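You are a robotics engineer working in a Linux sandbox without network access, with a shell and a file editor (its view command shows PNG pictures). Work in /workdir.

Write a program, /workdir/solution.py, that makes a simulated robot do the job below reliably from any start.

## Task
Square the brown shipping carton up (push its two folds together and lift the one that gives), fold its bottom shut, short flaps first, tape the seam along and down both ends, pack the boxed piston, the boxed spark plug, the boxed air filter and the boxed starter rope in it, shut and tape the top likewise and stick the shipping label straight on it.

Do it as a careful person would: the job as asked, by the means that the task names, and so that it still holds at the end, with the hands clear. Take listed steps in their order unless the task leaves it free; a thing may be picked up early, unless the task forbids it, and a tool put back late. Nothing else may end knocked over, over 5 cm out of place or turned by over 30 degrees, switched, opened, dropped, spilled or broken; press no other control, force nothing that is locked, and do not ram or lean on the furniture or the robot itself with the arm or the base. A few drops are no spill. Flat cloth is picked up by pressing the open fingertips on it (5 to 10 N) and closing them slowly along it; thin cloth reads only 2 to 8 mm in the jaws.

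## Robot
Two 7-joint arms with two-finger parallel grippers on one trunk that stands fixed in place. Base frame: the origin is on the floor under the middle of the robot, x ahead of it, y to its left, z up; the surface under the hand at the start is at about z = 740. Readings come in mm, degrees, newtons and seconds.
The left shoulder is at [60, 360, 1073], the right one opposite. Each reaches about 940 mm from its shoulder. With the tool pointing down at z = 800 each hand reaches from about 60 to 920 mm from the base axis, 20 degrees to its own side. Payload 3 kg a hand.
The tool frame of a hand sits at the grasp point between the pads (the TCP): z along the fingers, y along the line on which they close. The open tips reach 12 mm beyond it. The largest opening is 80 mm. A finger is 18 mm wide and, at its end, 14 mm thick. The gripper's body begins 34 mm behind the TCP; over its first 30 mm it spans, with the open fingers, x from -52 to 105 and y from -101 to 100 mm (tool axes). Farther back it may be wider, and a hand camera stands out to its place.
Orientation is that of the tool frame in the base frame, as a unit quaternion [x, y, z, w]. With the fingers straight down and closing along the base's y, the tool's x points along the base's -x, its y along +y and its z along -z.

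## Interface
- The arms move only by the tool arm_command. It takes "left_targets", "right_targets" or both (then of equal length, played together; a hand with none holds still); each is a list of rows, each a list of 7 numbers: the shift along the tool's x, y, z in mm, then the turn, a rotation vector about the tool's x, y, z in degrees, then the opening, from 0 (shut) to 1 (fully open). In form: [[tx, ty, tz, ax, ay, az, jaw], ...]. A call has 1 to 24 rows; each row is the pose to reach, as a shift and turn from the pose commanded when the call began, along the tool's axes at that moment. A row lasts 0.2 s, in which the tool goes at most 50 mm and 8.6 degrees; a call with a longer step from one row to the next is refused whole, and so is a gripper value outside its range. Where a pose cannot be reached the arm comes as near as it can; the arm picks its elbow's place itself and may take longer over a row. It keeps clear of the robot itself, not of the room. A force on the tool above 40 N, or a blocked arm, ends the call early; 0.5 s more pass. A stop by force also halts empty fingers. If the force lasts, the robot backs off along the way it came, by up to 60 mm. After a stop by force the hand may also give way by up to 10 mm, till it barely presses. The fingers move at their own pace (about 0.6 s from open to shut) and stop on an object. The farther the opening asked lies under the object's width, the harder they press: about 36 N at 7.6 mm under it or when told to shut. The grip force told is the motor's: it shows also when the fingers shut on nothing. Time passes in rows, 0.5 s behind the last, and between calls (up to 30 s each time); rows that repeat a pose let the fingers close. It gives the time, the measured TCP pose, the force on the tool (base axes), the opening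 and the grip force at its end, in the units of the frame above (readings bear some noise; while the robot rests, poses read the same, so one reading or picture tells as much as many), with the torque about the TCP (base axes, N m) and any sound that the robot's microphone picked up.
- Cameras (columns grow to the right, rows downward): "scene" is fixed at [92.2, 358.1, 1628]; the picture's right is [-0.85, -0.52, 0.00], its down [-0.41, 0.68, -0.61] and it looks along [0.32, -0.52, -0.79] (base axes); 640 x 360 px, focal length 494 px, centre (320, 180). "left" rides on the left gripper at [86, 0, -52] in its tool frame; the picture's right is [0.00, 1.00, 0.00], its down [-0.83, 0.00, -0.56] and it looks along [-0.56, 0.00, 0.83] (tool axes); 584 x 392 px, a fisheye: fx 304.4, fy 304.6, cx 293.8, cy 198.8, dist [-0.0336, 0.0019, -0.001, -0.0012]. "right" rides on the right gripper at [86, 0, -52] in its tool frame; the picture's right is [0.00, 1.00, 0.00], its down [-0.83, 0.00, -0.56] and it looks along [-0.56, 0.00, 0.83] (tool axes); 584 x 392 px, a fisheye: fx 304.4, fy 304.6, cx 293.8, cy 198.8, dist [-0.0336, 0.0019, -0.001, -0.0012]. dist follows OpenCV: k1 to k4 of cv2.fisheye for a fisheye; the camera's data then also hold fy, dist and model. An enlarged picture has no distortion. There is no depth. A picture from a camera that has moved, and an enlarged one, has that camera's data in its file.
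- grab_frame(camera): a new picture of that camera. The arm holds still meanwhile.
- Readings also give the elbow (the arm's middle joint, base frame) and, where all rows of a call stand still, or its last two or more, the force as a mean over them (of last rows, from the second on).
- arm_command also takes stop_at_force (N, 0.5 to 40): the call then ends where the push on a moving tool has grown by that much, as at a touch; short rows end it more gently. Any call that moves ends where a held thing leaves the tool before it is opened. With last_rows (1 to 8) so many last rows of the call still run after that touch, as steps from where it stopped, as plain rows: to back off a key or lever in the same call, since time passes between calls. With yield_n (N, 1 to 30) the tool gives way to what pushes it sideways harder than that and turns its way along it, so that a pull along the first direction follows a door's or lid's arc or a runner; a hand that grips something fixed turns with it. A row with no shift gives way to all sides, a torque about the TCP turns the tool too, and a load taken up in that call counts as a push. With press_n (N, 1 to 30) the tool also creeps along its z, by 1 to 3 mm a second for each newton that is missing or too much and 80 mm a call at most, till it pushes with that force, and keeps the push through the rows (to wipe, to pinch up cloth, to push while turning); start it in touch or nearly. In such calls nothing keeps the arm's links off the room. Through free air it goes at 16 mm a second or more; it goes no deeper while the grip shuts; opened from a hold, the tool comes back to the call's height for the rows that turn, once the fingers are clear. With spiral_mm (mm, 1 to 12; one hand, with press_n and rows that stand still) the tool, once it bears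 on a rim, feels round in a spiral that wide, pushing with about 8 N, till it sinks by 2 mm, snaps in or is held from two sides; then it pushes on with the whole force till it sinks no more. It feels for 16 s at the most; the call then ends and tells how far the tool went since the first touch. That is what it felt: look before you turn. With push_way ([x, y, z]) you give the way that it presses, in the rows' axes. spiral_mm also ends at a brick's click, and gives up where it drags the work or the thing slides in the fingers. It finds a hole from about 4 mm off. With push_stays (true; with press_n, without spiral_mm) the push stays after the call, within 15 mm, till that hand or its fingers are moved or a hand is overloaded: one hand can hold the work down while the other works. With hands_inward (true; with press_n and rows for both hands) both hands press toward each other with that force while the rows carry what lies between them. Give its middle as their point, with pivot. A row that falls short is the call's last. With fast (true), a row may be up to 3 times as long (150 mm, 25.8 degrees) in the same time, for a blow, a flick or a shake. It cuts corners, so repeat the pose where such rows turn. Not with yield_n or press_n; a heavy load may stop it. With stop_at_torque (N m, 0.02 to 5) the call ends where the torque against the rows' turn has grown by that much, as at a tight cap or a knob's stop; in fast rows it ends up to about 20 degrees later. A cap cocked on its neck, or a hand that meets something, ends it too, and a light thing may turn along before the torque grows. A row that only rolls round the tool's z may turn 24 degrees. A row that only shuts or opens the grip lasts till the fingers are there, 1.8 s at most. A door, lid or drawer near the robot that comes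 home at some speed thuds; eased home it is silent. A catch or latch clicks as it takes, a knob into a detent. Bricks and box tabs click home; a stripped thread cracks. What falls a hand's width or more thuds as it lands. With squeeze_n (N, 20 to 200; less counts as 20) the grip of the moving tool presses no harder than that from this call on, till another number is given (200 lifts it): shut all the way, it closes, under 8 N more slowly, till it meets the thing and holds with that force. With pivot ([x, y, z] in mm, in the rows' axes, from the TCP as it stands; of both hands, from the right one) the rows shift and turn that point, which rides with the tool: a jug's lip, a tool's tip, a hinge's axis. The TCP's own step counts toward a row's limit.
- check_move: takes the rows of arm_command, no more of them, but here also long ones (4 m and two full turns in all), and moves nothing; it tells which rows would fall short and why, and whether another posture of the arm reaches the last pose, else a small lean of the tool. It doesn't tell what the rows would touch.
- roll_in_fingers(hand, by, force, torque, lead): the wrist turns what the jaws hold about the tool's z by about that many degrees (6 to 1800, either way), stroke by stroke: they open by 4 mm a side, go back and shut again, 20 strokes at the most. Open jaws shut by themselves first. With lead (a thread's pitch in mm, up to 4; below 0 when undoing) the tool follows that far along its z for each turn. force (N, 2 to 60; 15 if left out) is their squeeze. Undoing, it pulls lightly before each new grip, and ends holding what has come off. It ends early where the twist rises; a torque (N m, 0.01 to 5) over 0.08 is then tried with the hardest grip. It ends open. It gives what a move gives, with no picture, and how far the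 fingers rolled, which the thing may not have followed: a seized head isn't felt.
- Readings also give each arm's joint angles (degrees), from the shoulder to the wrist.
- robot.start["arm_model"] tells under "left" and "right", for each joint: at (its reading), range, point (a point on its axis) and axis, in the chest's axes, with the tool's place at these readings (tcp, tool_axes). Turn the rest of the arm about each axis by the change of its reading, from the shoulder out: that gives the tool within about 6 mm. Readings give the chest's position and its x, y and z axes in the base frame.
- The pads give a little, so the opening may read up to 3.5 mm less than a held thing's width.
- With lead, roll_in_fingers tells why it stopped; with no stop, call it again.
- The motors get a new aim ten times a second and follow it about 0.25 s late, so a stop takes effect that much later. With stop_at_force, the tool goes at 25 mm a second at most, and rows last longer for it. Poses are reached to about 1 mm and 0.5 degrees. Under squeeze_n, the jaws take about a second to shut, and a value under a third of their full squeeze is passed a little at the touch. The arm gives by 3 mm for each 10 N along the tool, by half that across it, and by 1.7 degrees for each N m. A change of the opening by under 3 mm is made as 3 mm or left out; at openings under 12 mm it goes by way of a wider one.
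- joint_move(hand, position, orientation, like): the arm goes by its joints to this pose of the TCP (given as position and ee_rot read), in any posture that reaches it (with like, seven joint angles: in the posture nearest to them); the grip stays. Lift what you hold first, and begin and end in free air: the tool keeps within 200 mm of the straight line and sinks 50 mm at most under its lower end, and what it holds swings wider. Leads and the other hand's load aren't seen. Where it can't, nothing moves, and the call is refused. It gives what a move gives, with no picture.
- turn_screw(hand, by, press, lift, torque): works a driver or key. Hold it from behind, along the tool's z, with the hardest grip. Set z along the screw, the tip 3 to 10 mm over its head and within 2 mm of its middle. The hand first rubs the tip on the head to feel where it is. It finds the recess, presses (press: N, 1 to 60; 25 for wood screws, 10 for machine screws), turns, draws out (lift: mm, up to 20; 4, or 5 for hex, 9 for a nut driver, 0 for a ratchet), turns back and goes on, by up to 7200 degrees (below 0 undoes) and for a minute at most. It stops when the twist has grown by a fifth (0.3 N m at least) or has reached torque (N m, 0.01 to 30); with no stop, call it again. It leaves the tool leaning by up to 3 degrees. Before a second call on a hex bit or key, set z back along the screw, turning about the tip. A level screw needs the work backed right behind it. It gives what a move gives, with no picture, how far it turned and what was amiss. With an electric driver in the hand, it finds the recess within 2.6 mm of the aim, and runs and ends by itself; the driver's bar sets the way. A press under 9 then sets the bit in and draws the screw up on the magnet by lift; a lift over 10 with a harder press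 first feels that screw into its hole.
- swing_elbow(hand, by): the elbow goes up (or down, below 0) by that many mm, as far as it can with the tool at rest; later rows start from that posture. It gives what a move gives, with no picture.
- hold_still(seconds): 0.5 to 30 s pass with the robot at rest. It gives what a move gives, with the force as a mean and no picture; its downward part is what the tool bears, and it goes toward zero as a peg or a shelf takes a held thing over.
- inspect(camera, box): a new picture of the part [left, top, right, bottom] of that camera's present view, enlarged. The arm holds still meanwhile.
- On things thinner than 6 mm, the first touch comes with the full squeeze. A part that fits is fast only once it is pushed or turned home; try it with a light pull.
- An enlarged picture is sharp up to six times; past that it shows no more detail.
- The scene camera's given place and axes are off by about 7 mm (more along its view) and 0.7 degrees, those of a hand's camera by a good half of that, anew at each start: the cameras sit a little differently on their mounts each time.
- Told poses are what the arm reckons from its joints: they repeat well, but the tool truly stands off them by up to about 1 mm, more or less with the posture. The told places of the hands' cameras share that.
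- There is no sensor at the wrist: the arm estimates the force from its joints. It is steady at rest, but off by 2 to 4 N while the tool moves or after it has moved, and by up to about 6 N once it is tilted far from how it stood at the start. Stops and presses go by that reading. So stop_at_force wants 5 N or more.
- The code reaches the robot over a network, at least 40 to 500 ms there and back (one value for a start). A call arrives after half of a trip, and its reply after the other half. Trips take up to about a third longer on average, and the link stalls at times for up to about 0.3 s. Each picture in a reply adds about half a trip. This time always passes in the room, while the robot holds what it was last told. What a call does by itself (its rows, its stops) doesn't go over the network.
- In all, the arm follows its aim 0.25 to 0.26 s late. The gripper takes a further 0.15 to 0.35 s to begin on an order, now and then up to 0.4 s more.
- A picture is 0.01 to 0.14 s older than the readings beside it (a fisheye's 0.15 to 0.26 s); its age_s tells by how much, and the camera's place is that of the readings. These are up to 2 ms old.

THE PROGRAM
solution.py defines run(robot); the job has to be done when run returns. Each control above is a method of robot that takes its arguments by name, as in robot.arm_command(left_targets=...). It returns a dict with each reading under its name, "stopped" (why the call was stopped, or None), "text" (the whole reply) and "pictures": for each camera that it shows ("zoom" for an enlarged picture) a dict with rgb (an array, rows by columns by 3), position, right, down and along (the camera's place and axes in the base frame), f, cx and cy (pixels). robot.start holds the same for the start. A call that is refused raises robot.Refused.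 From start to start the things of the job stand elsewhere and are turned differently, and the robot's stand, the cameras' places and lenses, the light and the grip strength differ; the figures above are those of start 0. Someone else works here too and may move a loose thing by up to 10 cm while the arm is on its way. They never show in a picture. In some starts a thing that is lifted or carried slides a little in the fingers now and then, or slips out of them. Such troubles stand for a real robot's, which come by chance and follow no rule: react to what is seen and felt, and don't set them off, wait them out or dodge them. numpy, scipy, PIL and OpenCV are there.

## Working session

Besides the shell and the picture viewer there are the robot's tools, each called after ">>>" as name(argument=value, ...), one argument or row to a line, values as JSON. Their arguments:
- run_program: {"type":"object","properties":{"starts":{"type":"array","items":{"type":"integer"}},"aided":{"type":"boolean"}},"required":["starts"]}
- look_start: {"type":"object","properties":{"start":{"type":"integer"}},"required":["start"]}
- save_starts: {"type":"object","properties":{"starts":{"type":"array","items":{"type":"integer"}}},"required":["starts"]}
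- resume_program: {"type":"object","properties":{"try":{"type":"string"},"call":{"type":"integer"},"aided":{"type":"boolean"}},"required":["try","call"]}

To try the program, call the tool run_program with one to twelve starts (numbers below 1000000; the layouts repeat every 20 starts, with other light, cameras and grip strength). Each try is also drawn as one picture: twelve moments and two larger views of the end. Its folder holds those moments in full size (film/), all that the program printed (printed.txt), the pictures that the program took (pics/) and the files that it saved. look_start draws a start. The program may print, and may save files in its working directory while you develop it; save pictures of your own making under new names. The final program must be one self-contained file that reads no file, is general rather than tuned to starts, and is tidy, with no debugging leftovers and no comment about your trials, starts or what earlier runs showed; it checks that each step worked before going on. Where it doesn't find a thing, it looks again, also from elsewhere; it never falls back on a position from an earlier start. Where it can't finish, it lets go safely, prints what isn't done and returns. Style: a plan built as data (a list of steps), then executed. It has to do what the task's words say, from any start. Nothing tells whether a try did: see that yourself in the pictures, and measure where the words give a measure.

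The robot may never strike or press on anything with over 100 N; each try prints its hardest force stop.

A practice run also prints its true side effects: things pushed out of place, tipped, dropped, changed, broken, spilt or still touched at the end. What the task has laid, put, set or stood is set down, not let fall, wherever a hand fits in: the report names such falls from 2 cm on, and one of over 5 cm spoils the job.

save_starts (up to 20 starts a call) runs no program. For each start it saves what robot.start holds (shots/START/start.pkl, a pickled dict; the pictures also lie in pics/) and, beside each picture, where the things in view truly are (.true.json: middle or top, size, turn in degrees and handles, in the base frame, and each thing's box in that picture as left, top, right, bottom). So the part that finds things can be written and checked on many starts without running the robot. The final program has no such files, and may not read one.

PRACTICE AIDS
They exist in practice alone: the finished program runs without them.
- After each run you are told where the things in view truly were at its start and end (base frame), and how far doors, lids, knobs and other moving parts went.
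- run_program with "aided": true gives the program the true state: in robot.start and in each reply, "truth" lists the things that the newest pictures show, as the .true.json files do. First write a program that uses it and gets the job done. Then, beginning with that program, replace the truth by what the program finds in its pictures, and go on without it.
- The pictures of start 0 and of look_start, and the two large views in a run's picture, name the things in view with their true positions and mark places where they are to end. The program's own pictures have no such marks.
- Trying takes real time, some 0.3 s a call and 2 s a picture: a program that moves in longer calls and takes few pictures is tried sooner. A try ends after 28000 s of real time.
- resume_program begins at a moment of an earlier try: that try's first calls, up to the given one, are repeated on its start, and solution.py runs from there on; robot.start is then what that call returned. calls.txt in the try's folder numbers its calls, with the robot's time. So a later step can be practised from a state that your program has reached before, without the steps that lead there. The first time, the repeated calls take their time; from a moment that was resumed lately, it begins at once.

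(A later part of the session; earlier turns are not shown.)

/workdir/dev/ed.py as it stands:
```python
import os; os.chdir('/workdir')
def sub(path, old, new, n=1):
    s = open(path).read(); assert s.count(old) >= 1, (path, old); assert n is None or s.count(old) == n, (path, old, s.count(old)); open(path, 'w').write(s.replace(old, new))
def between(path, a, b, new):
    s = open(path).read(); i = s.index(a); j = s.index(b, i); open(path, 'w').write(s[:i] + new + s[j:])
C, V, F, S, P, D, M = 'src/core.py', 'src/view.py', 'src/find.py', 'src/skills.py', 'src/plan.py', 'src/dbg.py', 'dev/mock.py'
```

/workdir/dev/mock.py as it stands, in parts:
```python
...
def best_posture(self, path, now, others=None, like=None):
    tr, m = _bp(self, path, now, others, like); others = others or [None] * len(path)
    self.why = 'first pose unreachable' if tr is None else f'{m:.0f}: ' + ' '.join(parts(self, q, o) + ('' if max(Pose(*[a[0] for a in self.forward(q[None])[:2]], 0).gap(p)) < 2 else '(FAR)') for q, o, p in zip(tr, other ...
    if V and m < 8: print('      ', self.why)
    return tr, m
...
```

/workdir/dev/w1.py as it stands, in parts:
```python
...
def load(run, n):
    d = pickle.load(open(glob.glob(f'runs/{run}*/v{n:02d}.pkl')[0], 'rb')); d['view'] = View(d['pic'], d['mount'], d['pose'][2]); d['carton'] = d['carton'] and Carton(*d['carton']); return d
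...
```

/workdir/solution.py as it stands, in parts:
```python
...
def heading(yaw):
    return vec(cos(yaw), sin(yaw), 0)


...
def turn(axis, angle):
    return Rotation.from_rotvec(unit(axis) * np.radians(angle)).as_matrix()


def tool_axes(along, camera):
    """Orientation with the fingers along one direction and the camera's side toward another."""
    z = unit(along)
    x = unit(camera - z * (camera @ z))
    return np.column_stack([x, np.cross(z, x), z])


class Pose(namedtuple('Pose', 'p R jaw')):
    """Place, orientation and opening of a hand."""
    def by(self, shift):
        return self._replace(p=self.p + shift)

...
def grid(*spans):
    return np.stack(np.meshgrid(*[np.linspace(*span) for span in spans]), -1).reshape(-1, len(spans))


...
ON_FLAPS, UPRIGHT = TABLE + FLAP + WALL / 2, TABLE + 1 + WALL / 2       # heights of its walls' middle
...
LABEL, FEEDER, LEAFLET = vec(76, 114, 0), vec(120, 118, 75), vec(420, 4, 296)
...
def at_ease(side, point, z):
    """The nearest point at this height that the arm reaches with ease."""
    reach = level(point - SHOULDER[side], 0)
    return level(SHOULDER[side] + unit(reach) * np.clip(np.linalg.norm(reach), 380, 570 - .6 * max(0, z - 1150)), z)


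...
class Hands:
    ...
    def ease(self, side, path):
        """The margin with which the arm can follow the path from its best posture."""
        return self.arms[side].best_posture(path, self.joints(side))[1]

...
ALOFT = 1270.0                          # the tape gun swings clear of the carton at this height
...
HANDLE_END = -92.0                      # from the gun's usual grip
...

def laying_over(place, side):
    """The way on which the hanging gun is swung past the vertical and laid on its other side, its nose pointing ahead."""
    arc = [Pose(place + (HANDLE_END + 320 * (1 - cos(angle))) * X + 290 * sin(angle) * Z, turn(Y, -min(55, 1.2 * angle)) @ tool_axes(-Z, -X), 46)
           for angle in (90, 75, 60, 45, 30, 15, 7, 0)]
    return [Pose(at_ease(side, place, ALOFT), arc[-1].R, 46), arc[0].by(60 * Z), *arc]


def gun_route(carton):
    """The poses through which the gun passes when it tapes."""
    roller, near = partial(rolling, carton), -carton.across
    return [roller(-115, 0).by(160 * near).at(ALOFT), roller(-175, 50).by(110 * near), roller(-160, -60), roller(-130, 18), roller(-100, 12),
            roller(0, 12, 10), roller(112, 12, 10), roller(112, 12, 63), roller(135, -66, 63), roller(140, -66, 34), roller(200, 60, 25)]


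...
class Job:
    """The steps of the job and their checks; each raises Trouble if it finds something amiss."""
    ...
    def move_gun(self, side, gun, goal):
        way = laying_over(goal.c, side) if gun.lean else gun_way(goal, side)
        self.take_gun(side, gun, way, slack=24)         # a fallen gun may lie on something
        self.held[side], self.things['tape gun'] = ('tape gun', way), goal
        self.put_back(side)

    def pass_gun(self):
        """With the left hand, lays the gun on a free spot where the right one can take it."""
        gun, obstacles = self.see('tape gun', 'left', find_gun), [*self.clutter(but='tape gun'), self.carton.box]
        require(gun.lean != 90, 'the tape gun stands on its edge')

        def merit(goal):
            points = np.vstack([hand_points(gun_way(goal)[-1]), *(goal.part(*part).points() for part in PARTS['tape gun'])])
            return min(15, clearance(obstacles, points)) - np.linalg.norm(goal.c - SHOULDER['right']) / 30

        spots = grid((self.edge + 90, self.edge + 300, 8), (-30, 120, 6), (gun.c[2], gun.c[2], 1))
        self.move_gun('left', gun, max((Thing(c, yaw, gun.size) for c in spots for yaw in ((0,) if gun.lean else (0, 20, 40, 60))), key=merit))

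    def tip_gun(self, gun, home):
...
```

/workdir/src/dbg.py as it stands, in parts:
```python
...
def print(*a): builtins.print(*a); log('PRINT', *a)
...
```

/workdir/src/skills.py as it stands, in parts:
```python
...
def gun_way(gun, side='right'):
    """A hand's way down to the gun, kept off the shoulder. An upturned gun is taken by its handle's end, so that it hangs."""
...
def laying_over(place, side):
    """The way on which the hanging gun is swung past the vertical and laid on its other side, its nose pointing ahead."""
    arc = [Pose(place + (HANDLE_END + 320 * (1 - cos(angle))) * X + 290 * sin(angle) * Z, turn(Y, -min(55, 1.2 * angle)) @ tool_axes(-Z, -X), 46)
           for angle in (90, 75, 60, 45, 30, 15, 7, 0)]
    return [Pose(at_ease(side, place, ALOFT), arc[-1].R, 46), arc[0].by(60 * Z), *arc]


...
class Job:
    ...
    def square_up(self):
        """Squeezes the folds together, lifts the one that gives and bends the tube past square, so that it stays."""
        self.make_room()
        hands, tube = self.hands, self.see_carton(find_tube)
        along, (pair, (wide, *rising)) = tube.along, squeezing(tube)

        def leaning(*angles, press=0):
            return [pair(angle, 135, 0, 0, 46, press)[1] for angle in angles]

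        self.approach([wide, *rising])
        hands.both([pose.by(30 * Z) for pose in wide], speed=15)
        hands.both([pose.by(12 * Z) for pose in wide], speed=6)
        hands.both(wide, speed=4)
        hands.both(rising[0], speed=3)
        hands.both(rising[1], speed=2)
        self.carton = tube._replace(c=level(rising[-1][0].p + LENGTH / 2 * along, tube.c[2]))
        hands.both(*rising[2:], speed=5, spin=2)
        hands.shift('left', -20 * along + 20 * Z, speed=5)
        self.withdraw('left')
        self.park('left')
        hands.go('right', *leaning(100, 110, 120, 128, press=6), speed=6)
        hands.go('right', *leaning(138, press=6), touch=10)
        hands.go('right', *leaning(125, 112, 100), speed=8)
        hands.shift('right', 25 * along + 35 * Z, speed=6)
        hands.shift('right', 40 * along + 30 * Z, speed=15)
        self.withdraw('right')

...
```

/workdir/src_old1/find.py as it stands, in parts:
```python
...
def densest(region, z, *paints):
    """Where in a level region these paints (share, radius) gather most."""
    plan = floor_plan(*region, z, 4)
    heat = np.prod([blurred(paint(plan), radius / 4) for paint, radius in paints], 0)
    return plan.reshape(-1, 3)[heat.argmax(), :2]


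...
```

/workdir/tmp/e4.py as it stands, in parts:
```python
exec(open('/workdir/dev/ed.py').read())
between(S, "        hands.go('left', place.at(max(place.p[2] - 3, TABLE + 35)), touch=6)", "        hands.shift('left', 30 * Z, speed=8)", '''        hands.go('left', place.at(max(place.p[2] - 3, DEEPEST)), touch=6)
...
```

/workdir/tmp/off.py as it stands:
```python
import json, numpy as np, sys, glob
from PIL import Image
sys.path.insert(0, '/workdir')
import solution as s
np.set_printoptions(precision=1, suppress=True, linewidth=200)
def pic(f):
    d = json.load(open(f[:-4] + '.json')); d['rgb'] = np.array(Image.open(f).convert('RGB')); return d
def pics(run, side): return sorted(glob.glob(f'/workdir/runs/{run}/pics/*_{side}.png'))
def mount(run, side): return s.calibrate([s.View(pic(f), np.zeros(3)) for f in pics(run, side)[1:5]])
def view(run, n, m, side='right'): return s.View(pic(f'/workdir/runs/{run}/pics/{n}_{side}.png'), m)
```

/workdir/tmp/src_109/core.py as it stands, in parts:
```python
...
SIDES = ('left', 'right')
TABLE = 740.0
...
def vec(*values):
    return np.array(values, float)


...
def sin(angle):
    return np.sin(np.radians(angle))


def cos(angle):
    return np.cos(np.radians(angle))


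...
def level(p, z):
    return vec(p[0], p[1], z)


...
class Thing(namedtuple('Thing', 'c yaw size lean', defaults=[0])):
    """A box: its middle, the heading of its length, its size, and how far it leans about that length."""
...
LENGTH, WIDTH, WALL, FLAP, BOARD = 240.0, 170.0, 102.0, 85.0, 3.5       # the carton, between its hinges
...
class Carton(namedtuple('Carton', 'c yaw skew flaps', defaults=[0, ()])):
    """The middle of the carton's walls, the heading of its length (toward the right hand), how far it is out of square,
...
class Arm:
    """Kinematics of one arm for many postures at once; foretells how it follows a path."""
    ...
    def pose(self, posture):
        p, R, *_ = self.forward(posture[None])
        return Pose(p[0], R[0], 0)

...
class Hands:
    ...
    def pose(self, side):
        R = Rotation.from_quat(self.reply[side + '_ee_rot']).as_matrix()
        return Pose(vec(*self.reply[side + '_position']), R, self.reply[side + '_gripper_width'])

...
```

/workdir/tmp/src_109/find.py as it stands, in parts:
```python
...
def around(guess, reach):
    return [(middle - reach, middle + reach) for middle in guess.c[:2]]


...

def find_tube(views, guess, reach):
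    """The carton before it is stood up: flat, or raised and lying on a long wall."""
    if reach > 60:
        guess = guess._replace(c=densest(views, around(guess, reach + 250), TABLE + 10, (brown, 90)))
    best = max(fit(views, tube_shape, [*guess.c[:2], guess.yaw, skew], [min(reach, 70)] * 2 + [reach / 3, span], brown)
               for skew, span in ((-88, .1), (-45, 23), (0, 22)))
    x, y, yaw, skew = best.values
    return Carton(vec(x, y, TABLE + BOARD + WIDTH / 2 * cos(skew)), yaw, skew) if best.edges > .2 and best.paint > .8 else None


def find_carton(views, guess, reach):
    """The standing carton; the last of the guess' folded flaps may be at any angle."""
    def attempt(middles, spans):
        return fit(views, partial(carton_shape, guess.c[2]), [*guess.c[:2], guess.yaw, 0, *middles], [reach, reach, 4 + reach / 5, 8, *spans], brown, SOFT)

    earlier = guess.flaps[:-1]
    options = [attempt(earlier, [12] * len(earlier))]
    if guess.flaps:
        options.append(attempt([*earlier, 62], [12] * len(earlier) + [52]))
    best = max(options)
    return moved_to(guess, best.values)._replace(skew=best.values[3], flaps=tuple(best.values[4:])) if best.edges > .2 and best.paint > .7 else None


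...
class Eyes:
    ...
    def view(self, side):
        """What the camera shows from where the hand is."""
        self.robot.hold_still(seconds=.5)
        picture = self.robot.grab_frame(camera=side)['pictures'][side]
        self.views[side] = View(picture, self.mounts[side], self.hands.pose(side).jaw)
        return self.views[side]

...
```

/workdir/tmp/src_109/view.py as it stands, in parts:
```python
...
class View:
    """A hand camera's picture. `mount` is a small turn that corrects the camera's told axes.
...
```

```bash
cd /workdir; python3 - <<'E'
exec(open('/workdir/dev/ed.py').read())
between(F, "def find_tube(", "def find_carton(", '''def find_tube(views, guess, reach):
    """The carton before it is stood up: flat, or raised and lying on a long wall, which stays put as the rest springs back."""
    def attempt(skew, span):
        middle = guess.c + (reach <= 60) * WIDTH / 2 * (sin(guess.skew) - sin(skew)) * guess.along
        return fit(views, tube_shape, [*middle[:2], guess.yaw, skew], [min(reach, 70)] * 2 + [reach / 3, span], brown)

    if reach > 60:
        guess = guess._replace(c=densest(views, around(guess, reach + 250), TABLE + 10, (brown, 90)))
    best = max(attempt(*option) for option in ((-88, .1), (-57, 12), (-33, 12), (0, 22)))
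    x, y, yaw, skew = best.values
    sure = best.edges > (.2 if skew < -80 else .26) and best.paint > .8
    return Carton(vec(x, y, TABLE + BOARD + WIDTH / 2 * cos(skew)), yaw, skew) if sure else None


''')
sub(S, "self.carton = tube._replace(c=level(rising[-1][0].p + LENGTH / 2 * along, tube.c[2]))", "self.carton = tube._replace(c=level(rising[-1][0].p + LENGTH / 2 * along, tube.c[2]), skew=0)")
E
sed -n '/^def find_tube/,/^def find_carton/p' src/find.py | tail -8; grep -n -A6 "^class Carton" src/*.py; src/mk -f; cat > tmp/t1.py <<'E'
exec(open('/workdir/tmp/off.py').read())
import pickle
run='109_start1207'; m=mount(run,'right')
_fit=s.fit
def fit(*a,**k):
    r=_fit(*a,**k); print('     ',round(r.edges,2),round(r.paint,2),r.values); return r
s.fit=fit
G=s.Carton(s.vec(617,-172,800),269.7,0)
for n,g in (('085',G),('090',G),('120',G._replace(c=s.vec(617,-260,800))),('152',G._replace(c=s.vec(617,-330,800)))):
    v=view(run,n,m); print(n, s.find_tube([v],g,30)); print(n,'wide', s.find_tube([v],g,150))
for f,g in (('runs/112_start1207/v01.pkl',G),('runs/111_start1207/v02.pkl',G),('runs/111_start1207/v01.pkl',s.Carton(s.vec(615,-130,742),270,-88))):
    d=pickle.load(open('/workdir/'+f,'rb')); print(f, s.find_tube([s.View(d['pic'],d['mount'])],g,30))
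E
time python3 tmp/t1.py
```

```text
        guess = guess._replace(c=densest(views, around(guess, reach + 250), TABLE + 10, (brown, 90)))
    best = max(attempt(*option) for option in ((-88, .1), (-57, 12), (-33, 12), (0, 22)))
    x, y, yaw, skew = best.values
    sure = best.edges > (.2 if skew < -80 else .26) and best.paint > .8
    return Carton(vec(x, y, TABLE + BOARD + WIDTH / 2 * cos(skew)), yaw, skew) if sure else None


def find_carton(views, guess, reach):
src/core.py:154:class Carton(namedtuple('Carton', 'c yaw skew flaps', defaults=[0, ()])):
src/core.py-155-    """The middle of the carton's walls, the heading of its length (toward the right hand), how far it is out of square,
src/core.py-156-    and the angles of those upper flaps that have been folded: right short, left short, near long, far long."""
src/core.py-157-
src/core.py-158-    @property
src/core.py-159-    def along(self):
src/core.py-160-        return heading(self.yaw)
ok 1854 lines
      0.1 0.98 [ 627.5 -222.   272.4  -88.2]
      0.22 0.97 [ 615.4 -208.3  270.5  -57.3]
      0.19 0.91 [ 616.3 -192.1  269.9  -46.1]
      0.2 0.82 [ 624.7 -157.3  269.4  -18.7]
085 None
      0.19 1.0 [ 617.1 -213.2  269.9  -87.9]
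      0.35 0.98 [ 616.9 -200.1  270.4  -62.3]
      0.19 0.92 [ 616.2 -192.3  269.8  -46.1]
      0.31 0.69 [ 620.  -279.   267.5   -5.3]
085 wide Carton(c=array([ 616.9, -200.1,  782.9]), yaw=np.float64(270.3892114825308), skew=np.float64(-62.348005945071954), flaps=())
      0.09 0.98 [ 625.5 -222.   272.9  -88.1]
      0.24 0.98 [ 616.  -208.3  270.1  -57.3]
      0.21 0.93 [ 617.3 -195.1  269.5  -49.9]
      0.22 0.82 [ 626.8 -159.9  269.8  -20.2]
090 None
      0.2 1.0 [ 616.9 -211.9  269.9  -87.9]
      0.35 0.99 [ 617.4 -200.1  270.2  -62.3]
      0.21 0.93 [ 616.9 -194.9  269.6  -49.9]
      0.31 0.65 [ 642.6 -281.6  269.6   -7. ]
090 wide Carton(c=array([ 617.4, -200.1,  783.1]), yaw=np.float64(270.2114271743281), skew=np.float64(-62.26900976719823), flaps=())
      0.06 0.99 [ 623.4 -310.   269.4  -88.2]
      0.08 0.89 [ 624.3 -296.6  272.8  -54.3]
      0.32 0.95 [ 621.  -277.1  274.2  -50. ]
      0.21 0.85 [ 628.6 -234.6  274.   -15.8]
120 Carton(c=array([ 621. , -277.1,  798.1]), yaw=np.float64(274.1980122036961), skew=np.float64(-49.994275098339166), flaps=())
      0.14 0.98 [ 633.1 -291.5  274.6  -87.8]
      0.34 0.95 [ 621.7 -274.9  274.   -52. ]
      0.32 0.95 [ 620.8 -276.9  274.2  -50. ]
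      0.25 0.69 [ 634.7 -342.1  272.1   -3.8]
120 wide Carton(c=array([ 621.7, -274.9,  795.9]), yaw=np.float64(274.0187565104534), skew=np.float64(-51.970779783077745), flaps=())
      0.03 0.98 [ 624.1 -380.7  275.8  -88.1]
      0.11 0.83 [ 629.  -366.3  278.3  -51.1]
      0.32 0.96 [ 625.4 -341.3  277.5  -50. ]
      0.23 0.85 [ 632.1 -299.5  277.2  -15.5]
152 Carton(c=array([ 625.4, -341.3,  798.2]), yaw=np.float64(277.54655617252934), skew=np.float64(-49.982958754911884), flaps=())
      0.13 0.98 [ 631.5 -357.8  276.9  -87.8]
      0.32 0.96 [ 626.  -339.   277.4  -51.5]
      0.32 0.96 [ 625.4 -341.2  277.5  -50. ]
      0.25 0.69 [ 643.8 -405.5  275.3   -3.9]
152 wide Carton(c=array([ 626. , -339. ,  796.4]), yaw=np.float64(277.41983711131024), skew=np.float64(-51.50489336591347), flaps=())
      0.15 1.0 [ 612.9 -254.2  268.4  -87.8]
      0.36 0.98 [ 615.  -236.2  270.   -58.4]
      0.22 0.95 [ 610.9 -243.9  269.4  -50. ]
      0.22 0.82 [ 624.2 -191.3  269.9  -15.6]
runs/112_start1207/v01.pkl Carton(c=array([ 615. , -236.2,  788. ]), yaw=np.float64(270.028500114383), skew=np.float64(-58.39803437750863), flaps=())
      0.09 0.88 [ 603.3 -246.9  271.   -87.9]
      0.11 0.84 [ 625.6 -225.7  271.3  -44.8]
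      0.41 0.93 [ 618.1 -186.4  269.3  -16. ]
      0.43 0.95 [ 617.8 -187.   269.4  -15. ]
runs/111_start1207/v02.pkl Carton(c=array([ 617.8, -187. ,  825.6]), yaw=np.float64(269.4018608495731), skew=np.float64(-15.022451881373119), flaps=())
      0.32 1.0 [ 616.5 -130.7  269.7  -88.1]
      0.2 0.94 [ 613.1 -135.3  269.7  -74. ]
      0.16 0.86 [ 616.9 -115.2  270.2  -49.1]
      0.16 0.59 [626.7 -79.5 274.5 -22.3]
runs/111_start1207/v01.pkl Carton(c=array([ 616.5, -130.7,  746.3]), yaw=np.float64(269.7294127480861), skew=np.float64(-88.12918638450552), flaps=())
real	0m27.033s
user	0m27.036s
sys	0m0.349s
```

```bash
cd /workdir; cat > tmp/x1207c.py <<'E'
ATTEMPTS = 3
_sj = start_job
def start_job(robot):
    job = _sj(robot)
    job.hands.aim = {s: job.hands.pose(s) for s in SIDES}
    job.carton = Carton(vec(617, -172, 800), 269.7, 0)
    return job
E
src/mk 110_start1207 1 -l 2 -x tmp/x1207c.py
```

```text
resume 110_start1207 26
ok 1992 lines
```

>>> resume_program(
  try="109_start1207",
  call=63,
  aided=true,
)

```text
start 1207: the program ran to its end; ended at 310 s after 66 calls; force stops 1, the hardest at 40 N; side effects: none; picture: runs/113_start1207/film.png
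truly, at the start (base frame, mm): brown shipping carton middle [630.0, -45.0, 742.0], turned -90.0 degrees; boxed piston middle [482.0, 267.0, 768.0], turned -86.0 degrees; brown shipping carton inside top [585.0, -45.0, 828.0], turned -90.0 degrees; boxed spark plug middle [600.0, 364.0, 753.0], turned -82.0 degrees; boxed air filter middle [566.0, 221.0, 757.0], turned -174.0 degrees; boxed starter rope middle [736.0, 314.0, 755.0], turned 76.0 degrees; shipping label middle [770.0, 200.0, 815.0], turned -90.0 degrees; brown shipping carton back wall middle [630.0, -215.0, 752.0], turned to 178.0 degrees (shut 90.0, open 0.0); brown shipping carton back top flap middle [724.0, -215.0, 752.0], turned to 0.0 degrees (shut 90.0, open 0.0); brown shipping carton back bottom flap middle [536.0, -215.0, 752.0], turned to 0.0 degrees (shut 90.0, open 0.0); brown shipping carton left wall middle [630.0, -10.0, 749.0], turned to 2.0 degrees (shut 90.0, open 0.0); brown shipping carton front top flap middle [724.0, -45.0, 742.0], turned to 0.0 degrees (shut 90.0, open 0.0); brown shipping carton front bottom flap middle [536.0, -45.0, 742.0], turned to 0.0 degrees (shut 90.0, open 0.0); brown shipping carton left top flap middle [720.0, -10.0, 749.0], turned to 0.0 degrees (shut 90.0, open 0.0); brown shipping carton left bottom flap middle [540.0, -10.0, 749.0], turned to 0.0 degrees (shut 90.0, open 0.0); label feeder middle [796.0, 200.0, 777.0], turned -90.0 degrees
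truly, at the end (base frame, mm): brown shipping carton middle [472.0, -124.0, 876.0], turned -123.0 degrees; boxed piston middle [482.0, 267.0, 768.0], turned -86.0 degrees; brown shipping carton inside top [544.0, -171.0, 921.0], turned -123.0 degrees; boxed spark plug middle [600.0, 364.0, 753.0], turned -82.0 degrees; boxed air filter middle [566.0, 221.0, 757.0], turned -174.0 degrees; boxed starter rope middle [736.0, 314.0, 755.0], turned 76.0 degrees; shipping label middle [770.0, 200.0, 815.0], turned -90.0 degrees; brown shipping carton front bottom flap middle [472.0, -124.0, 970.0], turned to 0.1 degrees (shut 90.0, open 0.0); brown shipping carton back bottom flap middle [604.0, -236.0, 970.0], turned to 0.0 degrees (shut 90.0, open 0.0); brown shipping carton right bottom flap middle [471.0, -282.0, 966.0], turned to 0.0 degrees (shut 90.0, open 0.0); brown shipping carton left bottom flap middle [605.0, -78.0, 966.0], turned to 0.0 degrees (shut 90.0, open 0.0); brown shipping carton back wall middle [604.0, -236.0, 876.0], turned to 97.5 degrees (shut 90.0, open 0.0); brown shipping carton right wall middle [471.0, -282.0, 876.0], turned to 82.5 degrees (shut 90.0, open 0.0); brown shipping carton left wall middle [605.0, -78.0, 876.0], turned to 82.5 degrees (shut 90.0, open 0.0); brown shipping carton front top flap middle [473.0, -124.0, 783.0], turned to 1.6 degrees (shut 90.0, open 0.0); brown shipping carton back top flap middle [604.0, -236.0, 783.0], turned to 0.0 degrees (shut 90.0, open 0.0)
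truly, parts that move: brown shipping carton back wall turns from 90 (shut) to 0 (open) degrees: 178 at the start, 45 to 178 on the way, 97.5 at the end; brown shipping carton back top flap turns from 90 (shut) to 0 (open) degrees: 0 at the start, 0 to 0 on the way, 0 at the end; brown shipping carton back bottom flap turns from 90 (shut) to 0 (open) degrees: 0 at the start, 0 to 0 on the way, 0 at the end; brown shipping carton left wall turns from 90 (shut) to 0 (open) degrees: 2 at the start, 2 to 135 on the way, 82.5 at the end; brown shipping carton front top flap turns from 90 (shut) to 0 (open) degrees: 0 at the start, 0 to 1.6 on the way, 1.6 at the end; brown shipping carton front bottom flap turns from 90 (shut) to 0 (open) degrees: 0 at the start, 0 to 0.1 on the way, 0.1 at the end; brown shipping carton left top flap turns from 90 (shut) to 0 (open) degrees: 0 at the start, 0 to 0 on the way, 0 at the end; brown shipping carton left bottom flap turns from 90 (shut) to 0 (open) degrees: 0 at the start, 0 to 0 on the way, 0 at the end
Trying to square the carton up: the carton does not stay square.
done
```

```bash
cd /workdir; cat runs/113_start1207/log.txt | cut -c1-150 | grep -v "ready+" | head -50
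```

```text
== 1 square the carton up [0s] #0 real 0
   v01 tube .11,.98/.22,.97/.19,.91/.20,.84 NONE  2s
   v01 tube .17,1.00/.36,.98/.19,.91/.32,.62 [ 616.4 -200.1] 270.1 err [-0.1 -0.6] 0.1 skew -63 [] |  -90 0 lw=28 2s
   jm left [ 53.   2. -22. 108.   1.  70. -59.] like [ 60.   2. -29.]
  . #7 approach+5 | l z816 d[-0.6  0.1  0.2] F[ 0.3 -1.1  0.1] w35.7 | r z891 d[ 0.7  0.7 -0.9] F[-0.6  0.6  1.2] w36.1 | ql [48,39,-18,104,22,38,-73]
  . #8 square_up+10 | l z786 d[0.  0.7 0.4] F[ 0.4 -1.2  0.1] w35.7 | r z861 d[ 1.1  0.8 -1. ] F[-0.3  2.2  0.6] w36.1 | ql [47,43,-16,103,23,36,-73] 
  . #9 square_up+11 | l z768 d[-0.2  0.8  0.5] F[0.1 0.4 0.2] w35.7 | r z843 d[ 1.3  1.  -0.8] F[-0.7  2.1  0.7] w36.1 | ql [46,45,-15,102,23,34,-74] 
  . #10 square_up+12 | l z755 d[-0.4  0.4 -0.4] F[0.4 1.1 0.2] w35.7 | r z830 d[ 1.2  1.1 -1.6] F[-0.7  1.5 -0.1] w36.1 | ql [45,46,-14,101,24,34,-74]
  . #11 square_up+13 | l z756 d[ 0.5  4.3 -0.2] F[-2.5  9.2  0.2] w35.7 | r z832 d[ 1.4 -1.8  0.8] F[-0.7 -6.7  3.3] w36.1 | ql [46,47,-14,99,23,35,-7
  . #12 square_up+14 | l z755 d[ 0.3  4.1 -0.4] F[-0.5  9.1  0.8] w35.7 | r z839 d[ 1.6 -1.6  0.2] F[-0.3 -5.7  2.7] w36.1 | ql [46,48,-14,99,23,35,-7
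  . #14 square_up+16 | l z758 d[ 0.3  2.7 -0.2] F[-0.9  5.7  0.1] w35.7 | r z924 d[1.6 0.1 4.3] F[-4.  -4.  13.5] w36.1 | ql [19,49,16,100,52,22,-109]
  . #15 square_up+17 | l z778 d[ 0.4 -0.4  0.2] F[-0.3 -1.   0.2] w35.7 | r z923 d[1.6 1.7 3.4] F[-3.  -1.7 10. ] w35.9 | ql [18,45,16,104,52,24,-108]
  . #16 withdraw+1 | r z922 d[1.5 1.6 2.1] F[-3.1 -1.7  8. ] w36.1 | ql [32,2,0,108,0,70,-59]
  . #18 square_up+20 | r z885 d[1.1 2.1 1. ] F[-1.3  2.3  4.4] w36.1 | qr [26,32,2,104,-42,74,-40]
  . #19 square_up+21 | r z872 d[0. 0. 0.] F[-1.2  0.7  3.6] w36.1 | qr [26,34,2,102,-42,75,-38]
  . #20 square_up+22 | r z923 d[-0.5  0.2 -0.4] F[-0.7 -0.1 -1.5] w36.1 | qr [21,24,-1,112,-46,71,-44]
  . #21 square_up+23 | r z959 d[-0.3  0.3  0.2] F[-0.7  0.5 -0.7] w36.1 | qr [20,19,-2,114,-46,72,-47]
  . #22 square_up+24 | r z988 d[ 0.   0.6 -0.2] F[-0.9 -0.1 -1.1] w36.1 | qr [18,14,-3,116,-47,71,-51]
  . #23 withdraw+1 | qr [12,0,-3,109,-1,70,-82]
   v02 tube .09,.85/.13,.84/.29,.70/.37,.93 [ 618.3 -197. ] 270.0 err [ 1.3 -2. ] -0.0 skew -13 [] |  -90 0 lw=78 rw=78 2s
   v02 tube .09,.85/.12,.85/.29,.70/.43,.89 [ 618.9 -241.1] 269.1 err [  1.9 -46.1] -0.9 skew 20 [] |  -90 0 lw=78 rw=78 3s
   @ ['check_square', 'require']
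PRINT Trying to square the carton up: the carton does not stay square.
   v03 tube .04,.57/.04,.57/.13,.68/.30,.68 NONE  3s
   v03 tube .08,.89/.16,.78/.43,.93/.43,.93 [ 619.8 -182.1] 270.0 err [ 2.8 12.9] 0.0 skew -22 [] |  -90 0 lw=78 rw=78 3s
   jm left [ 33.   2.  -2. 108.   0.  71. -59.] like [35.  2. -5.]
  . #34 approach+5 | l z818 d[ 0.5 -0.2 -0.1] F[-0.9  0.   0.6] w35.9 | r z973 d[ 0.2 -0.6 -0. ] F[-0.7  0.2  0.5] w36.1 | ql [23,38,8,107,30,28,-87] 
  . #35 square_up+10 | l z788 d[ 0.2 -0.7  0.4] F[0.3 0.2 1.1] w35.9 | r z943 d[-0.2 -0.7 -0.1] F[ 0.2 -0.6  1.1] w36.1 | ql [24,42,9,105,30,26,-87] |
  . #36 square_up+11 | l z770 d[-0.2 -0.3 -0. ] F[-1.4  0.   1.2] w35.9 | r z924 d[-0.  -0.6 -0.9] F[-0.2  0.8  0.3] w36.1 | ql [23,44,9,104,30,24,-88
  . #37 square_up+12 | l z758 d[ 0.3 -0.2 -0.2] F[-0.2 -0.9  0.4] w35.9 | r z912 d[-0.3 -1.5 -0.6] F[-0.4  0.4  0. ] w36.1 | ql [23,46,10,103,31,23,-8
  . #38 square_up+13 | l z758 d[0.1 0.1 0.1] F[0.2 0.  0.8] w35.9 | r z912 d[-0.4 -0.6 -0.2] F[-0.7 -0.9  1.5] w36.1 | ql [25,47,8,102,32,24,-88] | qr
  . #39 square_up+14 | l z758 d[ 0.4 -0.1  0.3] F[-1.1  0.8 -0.1] w35.9 | r z920 d[-0.2 -0.9 -0. ] F[-0.8 -1.   0.3] w36.1 | ql [18,48,16,102,37,22,-9
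  . #40 square_up+16 | l z758 d[-0.3 -0.7 -0.2] F[-1.2 -0.1  1.6] w35.9 | r z921 d[0.  0.6 1.1] F[-1.9 -1.1  4.4] w36.1 | ql [11,50,24,103,42,19,-104]
  . #41 square_up+17 | l z778 d[-0.4 -0.3  0.3] F[0.5 0.  1.2] w35.9 | r z921 d[-0.1  0.5  1. ] F[-0.7 -1.   4.5] w36.1 | ql [8,46,24,106,42,21,-105]
  . #42 withdraw+1 | r z921 d[-0.1  0.5  1. ] F[-0.9 -1.   4.5] w36.1 | ql [18,2,11,108,0,70,-60]
  . #44 square_up+20 | r z883 d[ 0.2 -1.3 -1.1] F[-1.4  0.2  0.7] w36.1 | qr [30,34,-1,100,-40,76,-40]
  . #45 square_up+21 | r z877 d[0. 0. 0.] F[-1.6 -0.6  1.2] w36.1 | qr [30,36,0,99,-40,76,-39]
  . #46 square_up+22 | r z923 d[ 0.2  0.  -0.6] F[0.6 0.7 0.2] w36.1 | qr [25,25,-3,109,-43,72,-44]
  . #47 square_up+23 | r z958 d[ 0.4  0.2 -0.9] F[-0.1  0.  -0.7] w36.1 | qr [24,21,-4,111,-44,73,-48]
  . #48 square_up+24 | r z988 d[-0.  -0.3 -0.8] F[-0.9  0.2 -0.7] w36.1 | qr [22,16,-5,114,-45,73,-51]
  . #49 withdraw+1 | qr [15,2,-4,108,0,71,-80]
   v04 tube .10,.85/.10,.82/.44,.94/.43,.95 [ 619.1 -160.5] 269.8 err [ 1.9 13.8] -0.2 skew -16 [] |  -90 0 lw=85 rw=85 2s
== 2 stand the carton bottom up [275s] #52 real 195
  . #55 approach+5 | l z924 d[ 0.7 -0.1  0.7] F[ 0.5 -0.2  0.3] w13.7 | r z922 d[ 1.1  0.4 -0.5] F[ 0.1  0.6 -0.6] w13.9 | ql [10,25,16,113,58,46,-105
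  . #56 transport+4 | l z864 d[ 0.8 -1.1  1. ] F[-0.2  0.4  1.4] w13.7 | r z862 d[ 0.2 -0.2 -0.8] F[ 0.3  1.  -0.1] w13.9 | ql [11,33,18,111,60,41,-11
  . #57 transport+6 | l z864 d[3.4 4.8 0.7] F[ 0.3 12.   2.2] w13.7 | r z862 d[ 0.7 -6.6 -0.3] F[ 0.6 -9.8  0. ] w13.9 | ql [12,35,18,109,60,40,-108] 
  . #59 transport+9 | l z916 d[5.1 4.8 0.4] F[ 7.7 10.5  1.3] w13.9 | r z914 d[-1.8 -4.1 -1.3] F[-4.5 -8.4  0.4] w14.1 | ql [9,75,24,48,58,101,-20] | 
  . #60 transport+14 | l z905 d[5.1 4.6 0.7] F[8.6 9.8 0.7] w13.9 | r z904 d[-1.2 -4.3 -0.1] F[-4.3 -8.   1.3] w14.3 | ql [10,76,24,48,58,101,-21] | q
  . #61 transport+15 | l z905 d[ 0.8 -0.3  1. ] F[1.4 0.3 1.6] w13.7 | r z904 d[ 0.5 -0.6 -0.4] F[0.7 2.4 0. ] w13.9 | ql [9,79,24,43,58,104,-19] | qr
  . #62 withdraw+1 | ql [23,2,6,108,0,70,-2] | qr [-22,-33,12,141,7,71,23]
```

```bash
cd /workdir; python3 - <<'E'
exec(open('/workdir/dev/ed.py').read())
sub(F, "(-33, 12), (0, 22)))", "(-33, 12), (-9, 13)))")
sub(S, "self.carton = tube._replace(c=level(rising[-1][0].p + LENGTH / 2 * along, tube.c[2]), skew=0)", "self.carton = tube._replace(c=level(rising[-1][0].p + (LENGTH / 2 + 30) * along, tube.c[2]), skew=-12)")
E
src/mk; (timeout 200 python3 dev/mock.py 2 7 > tmp/mock.txt 2>&1 &) ; sleep 3; src/mk -f; cat > tmp/t2.py <<'E'
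exec(open('/workdir/tmp/off.py').read())
import pickle
start=pickle.load(open(sorted(glob.glob('/workdir/shots/*/start.pkl'))[0],'rb'))
arm=s.Arm(start,'left'); now=s.vec(4,-33,4,142,3,71,7)
for edge in (230,330,430):
  for x in (edge+90,edge+180,edge+300):
    r=[]
    for y in (0,60,120):
        way=s.laying_over(s.vec(x,y,769),'left'); r.append(round(arm.best_posture(way,now)[1]))
    print(edge,x,r)
g=s.Thing(s.vec(650,164,769),-113,np.zeros(3),180); w=s.gun_way(g,'left'); print(arm.best_posture(w,now)[1])
for f in ('runs/113_start1207/v02.pkl','runs/111_start1207/v02.pkl','runs/110_start1207/v11.pkl','runs/112_start1207/v01.pkl'):
    d=pickle.load(open('/workdir/'+f,'rb')); 
    for reach in (30,150): print(f, reach, s.find_tube([s.View(d['pic'],d['mount'])],s.Carton(s.vec(617,-192,800),269.7,-12),reach))
E
time python3 tmp/t2.py; cat tmp/mock.txt | tail
```

```text
ok 1984 lines
ok 1854 lines
230 320 [-4, -1, -10]
230 410 [-11, -10, -13]
230 530 [-3, -10, -14]
330 420 [-11, -11, -13]
330 510 [-4, -12, -12]
330 630 [2, -1, -5]
430 520 [-3, -11, -12]
430 610 [0, -3, -8]
430 730 [-405, -189, -34]
28.726682905521656
runs/113_start1207/v02.pkl 30 Carton(c=array([ 618.2, -197. ,  826.3]), yaw=np.float64(269.971933828602), skew=np.float64(-13.138567939830184), flaps=())
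runs/113_start1207/v02.pkl 150 Carton(c=array([ 618.2, -197. ,  826.3]), yaw=np.float64(269.973838178928), skew=np.float64(-13.10239915708171), flaps=())
runs/111_start1207/v02.pkl 30 Carton(c=array([ 617.7, -187. ,  825.6]), yaw=np.float64(269.3744027011246), skew=np.float64(-15.081394218906842), flaps=())
runs/111_start1207/v02.pkl 150 Carton(c=array([ 617.6, -186.9,  825.6]), yaw=np.float64(269.40798661528595), skew=np.float64(-15.094960460767423), flaps=())
runs/110_start1207/v11.pkl 30 Carton(c=array([ 618.7, -188.2,  825.6]), yaw=np.float64(269.691920303087), skew=np.float64(-15.023166802144308), flaps=())
runs/110_start1207/v11.pkl 150 Carton(c=array([ 618.6, -188.4,  825.7]), yaw=np.float64(269.7154475759289), skew=np.float64(-14.865755104291841), flaps=())
runs/112_start1207/v01.pkl 30 Carton(c=array([ 615. , -236.2,  788.1]), yaw=np.float64(270.0421431977142), skew=np.float64(-58.388614997840904), flaps=())
runs/112_start1207/v01.pkl 150 Carton(c=array([ 615.3, -236.2,  787.8]), yaw=np.float64(270.05783418046065), skew=np.float64(-58.60315765642683), flaps=())
real	0m18.687s
user	0m18.248s
sys	0m0.168s
```

```bash
cd /workdir; grep -n "LEFT_BOUND =" src/*.py; cat > tmp/t3.py <<'E'
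exec(open('/workdir/tmp/off.py').read())
import pickle
from multiprocessing import Pool
from solution import *
start=pickle.load(open(sorted(glob.glob('/workdir/shots/*/start.pkl'))[0],'rb'))
arm=s.Arm(start,'left'); now=s.vec(4,-33,4,142,3,71,7)
def lo(place, yaw, side):
    nose=heading(yaw)
    arc = [Pose(place + (HANDLE_END + 320 * (1 - cos(angle))) * nose + 290 * sin(angle) * Z, turn(np.cross(Z,nose), -min(55, 1.2 * angle)) @ tool_axes(-Z, -nose), 46)
           for angle in (90, 75, 60, 45, 30, 15, 7, 0)]
    return [Pose(at_ease(side, place, ALOFT), arc[-1].R, 46), arc[0].by(60 * Z), *arc]
def f(a):
    x,y,yaw=a; return round(arm.best_posture(lo(vec(x,y,769),yaw,'left'),now)[1])
xs,ys,yaws=(330,420,510,600),(60,160,260),(-60,-30,0,30,60)
with Pool(8) as p:
  for x in xs:
    print(x,[p.map(f,[(x,y,w) for w in yaws]) for y in ys])
E
time python3 tmp/t3.py; cat tmp/mock.txt | tail; nproc
```

```text
src/core.py:184:LEFT_BOUND = 520.0                      # the room's wall may stand this near
330 [[-18, -23, 0, -3, -9], [-14, -15, -15, -9, -1], [-20, -39, -12, -15, -18]]
420 [[3, -12, -11, -3, -7], [4, -3, -15, -5, -1], [0, -3, -27, -6, -9]]
510 [[9, -3, -12, -4, -1], [13, -3, -10, -10, 2], [13, 4, -32, -10, -1]]
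600 [[14, 4, -4, 4, 1], [17, 6, -13, 2, 3], [19, 11, -21, -3, -1]]
2 e230 t1045 c424 cpu35 [ 413. -197.]279>[ 61. -17.]272 L[89, 63] berth[ 452. -200.] L[89]
2
real	0m8.110s
user	0m11.907s
sys	0m0.153s
```

```bash
cd /workdir; python3 - <<'E'
exec(open('/workdir/dev/ed.py').read())
between(S, "def laying_over(", "def gun_route(", '''def laying_over(goal, side):
    """The way on which the hanging gun is swung past the vertical and laid on its other side, its nose pointing ahead."""
    nose = heading(goal.yaw)
    arc = [Pose(goal.c + (HANDLE_END + 320 * (1 - cos(angle))) * nose + 290 * sin(angle) * Z,
                turn(np.cross(Z, nose), -min(55, 1.2 * angle)) @ tool_axes(-Z, -nose), 46) for angle in (90, 75, 60, 45, 30, 15, 7, 0)]
    return [Pose(at_ease(side, goal.c, ALOFT), arc[-1].R, 46), arc[0].by(60 * Z), *arc]


''')
sub(S, "laying_over(goal.c, side)", "laying_over(goal, side)")
sub(S, """        spots = grid((self.edge + 90, self.edge + 300, 8), (-30, 120, 6), (gun.c[2], gun.c[2], 1))
        self.move_gun('left', gun, max((Thing(c, yaw, gun.size) for c in spots for yaw in ((0,) if gun.lean else (0, 20, 40, 60))), key=merit))
""", """        if gun.lean:                    # the left arm turns it over only far out, toward the right
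            xs, ys, yaws = (520, 640, 5), (60, 330, 10), (-60,)
        else:
            xs, ys, yaws = (self.edge + 90, self.edge + 300, 8), (-30, 120, 6), (0, 20, 40, 60)
        self.move_gun('left', gun, max((Thing(c, yaw, gun.size) for c in grid(xs, ys, (gun.c[2], gun.c[2], 1)) for yaw in yaws), key=merit))
""")
E
src/mk -f; grep -n "^def laying_over" -A8 solution.py | head -12; cat > tmp/t4.py <<'E'
exec(open('/workdir/tmp/off.py').read())
import pickle
from solution import *
start=pickle.load(open(sorted(glob.glob('/workdir/shots/*/start.pkl'))[0],'rb'))
class R: pass
r=R(); r.start=start
job=Job(r); job.edge=380; job.carton=Carton(vec(515,-190,UPRIGHT),238)
job.things={'label':Thing(vec(740,190,815),270,LABEL),'leaflet':Thing(vec(900,-220,873),270,LEAFLET,-27),'tape gun':Thing(vec(650,164,769),-113,np.zeros(3),180)}
job.see=lambda *a: job.things['tape gun']
def mg(side,gun,goal):
    way=laying_over(goal,side) if gun.lean else gun_way(goal,side)
    print(goal, job.hands.ease(side,way), job.hands.ease('right',gun_way(goal)))
job.move_gun=mg
job.pass_gun()
job.things['tape gun']=job.things['tape gun']._replace(lean=0); job.pass_gun()
print(job.hands.ease('right', laying_over(Thing(vec(530,-600,769),0,np.zeros(3)),'right')))
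E
python3 tmp/t4.py; cat tmp/mock.txt | tail; cp solution.py tmp/sol_114.py; rm -rf tmp/src_114; cp -r src tmp/src_114
```

```text
ok 1858 lines
1034:def laying_over(goal, side):
1035-    """The way on which the hanging gun is swung past the vertical and laid on its other side, its nose pointing ahead."""
1036-    nose = heading(goal.yaw)
1037-    arc = [Pose(goal.c + (HANDLE_END + 320 * (1 - cos(angle))) * nose + 290 * sin(angle) * Z,
1038-                turn(np.cross(Z, nose), -min(55, 1.2 * angle)) @ tool_axes(-Z, -nose), 46) for angle in (90, 75, 60, 45, 30, 15, 7, 0)]
1039-    return [Pose(at_ease(side, goal.c, ALOFT), arc[-1].R, 46), arc[0].by(60 * Z), *arc]
1040-
1041-
1042-def gun_route(carton):
Thing(c=array([550., 120., 769.]), yaw=-60, size=array([0., 0., 0.]), lean=0) 15.251906945428441 37.0114046426463
Thing(c=array([470.,  60., 769.]), yaw=0, size=array([0., 0., 0.]), lean=0) 16.762287387108216 23.275925096906864
13.724573623498365
2 e230 t1045 c424 cpu35 [ 413. -197.]279>[ 61. -17.]272 L[89, 63] berth[ 452. -200.] L[89]
```

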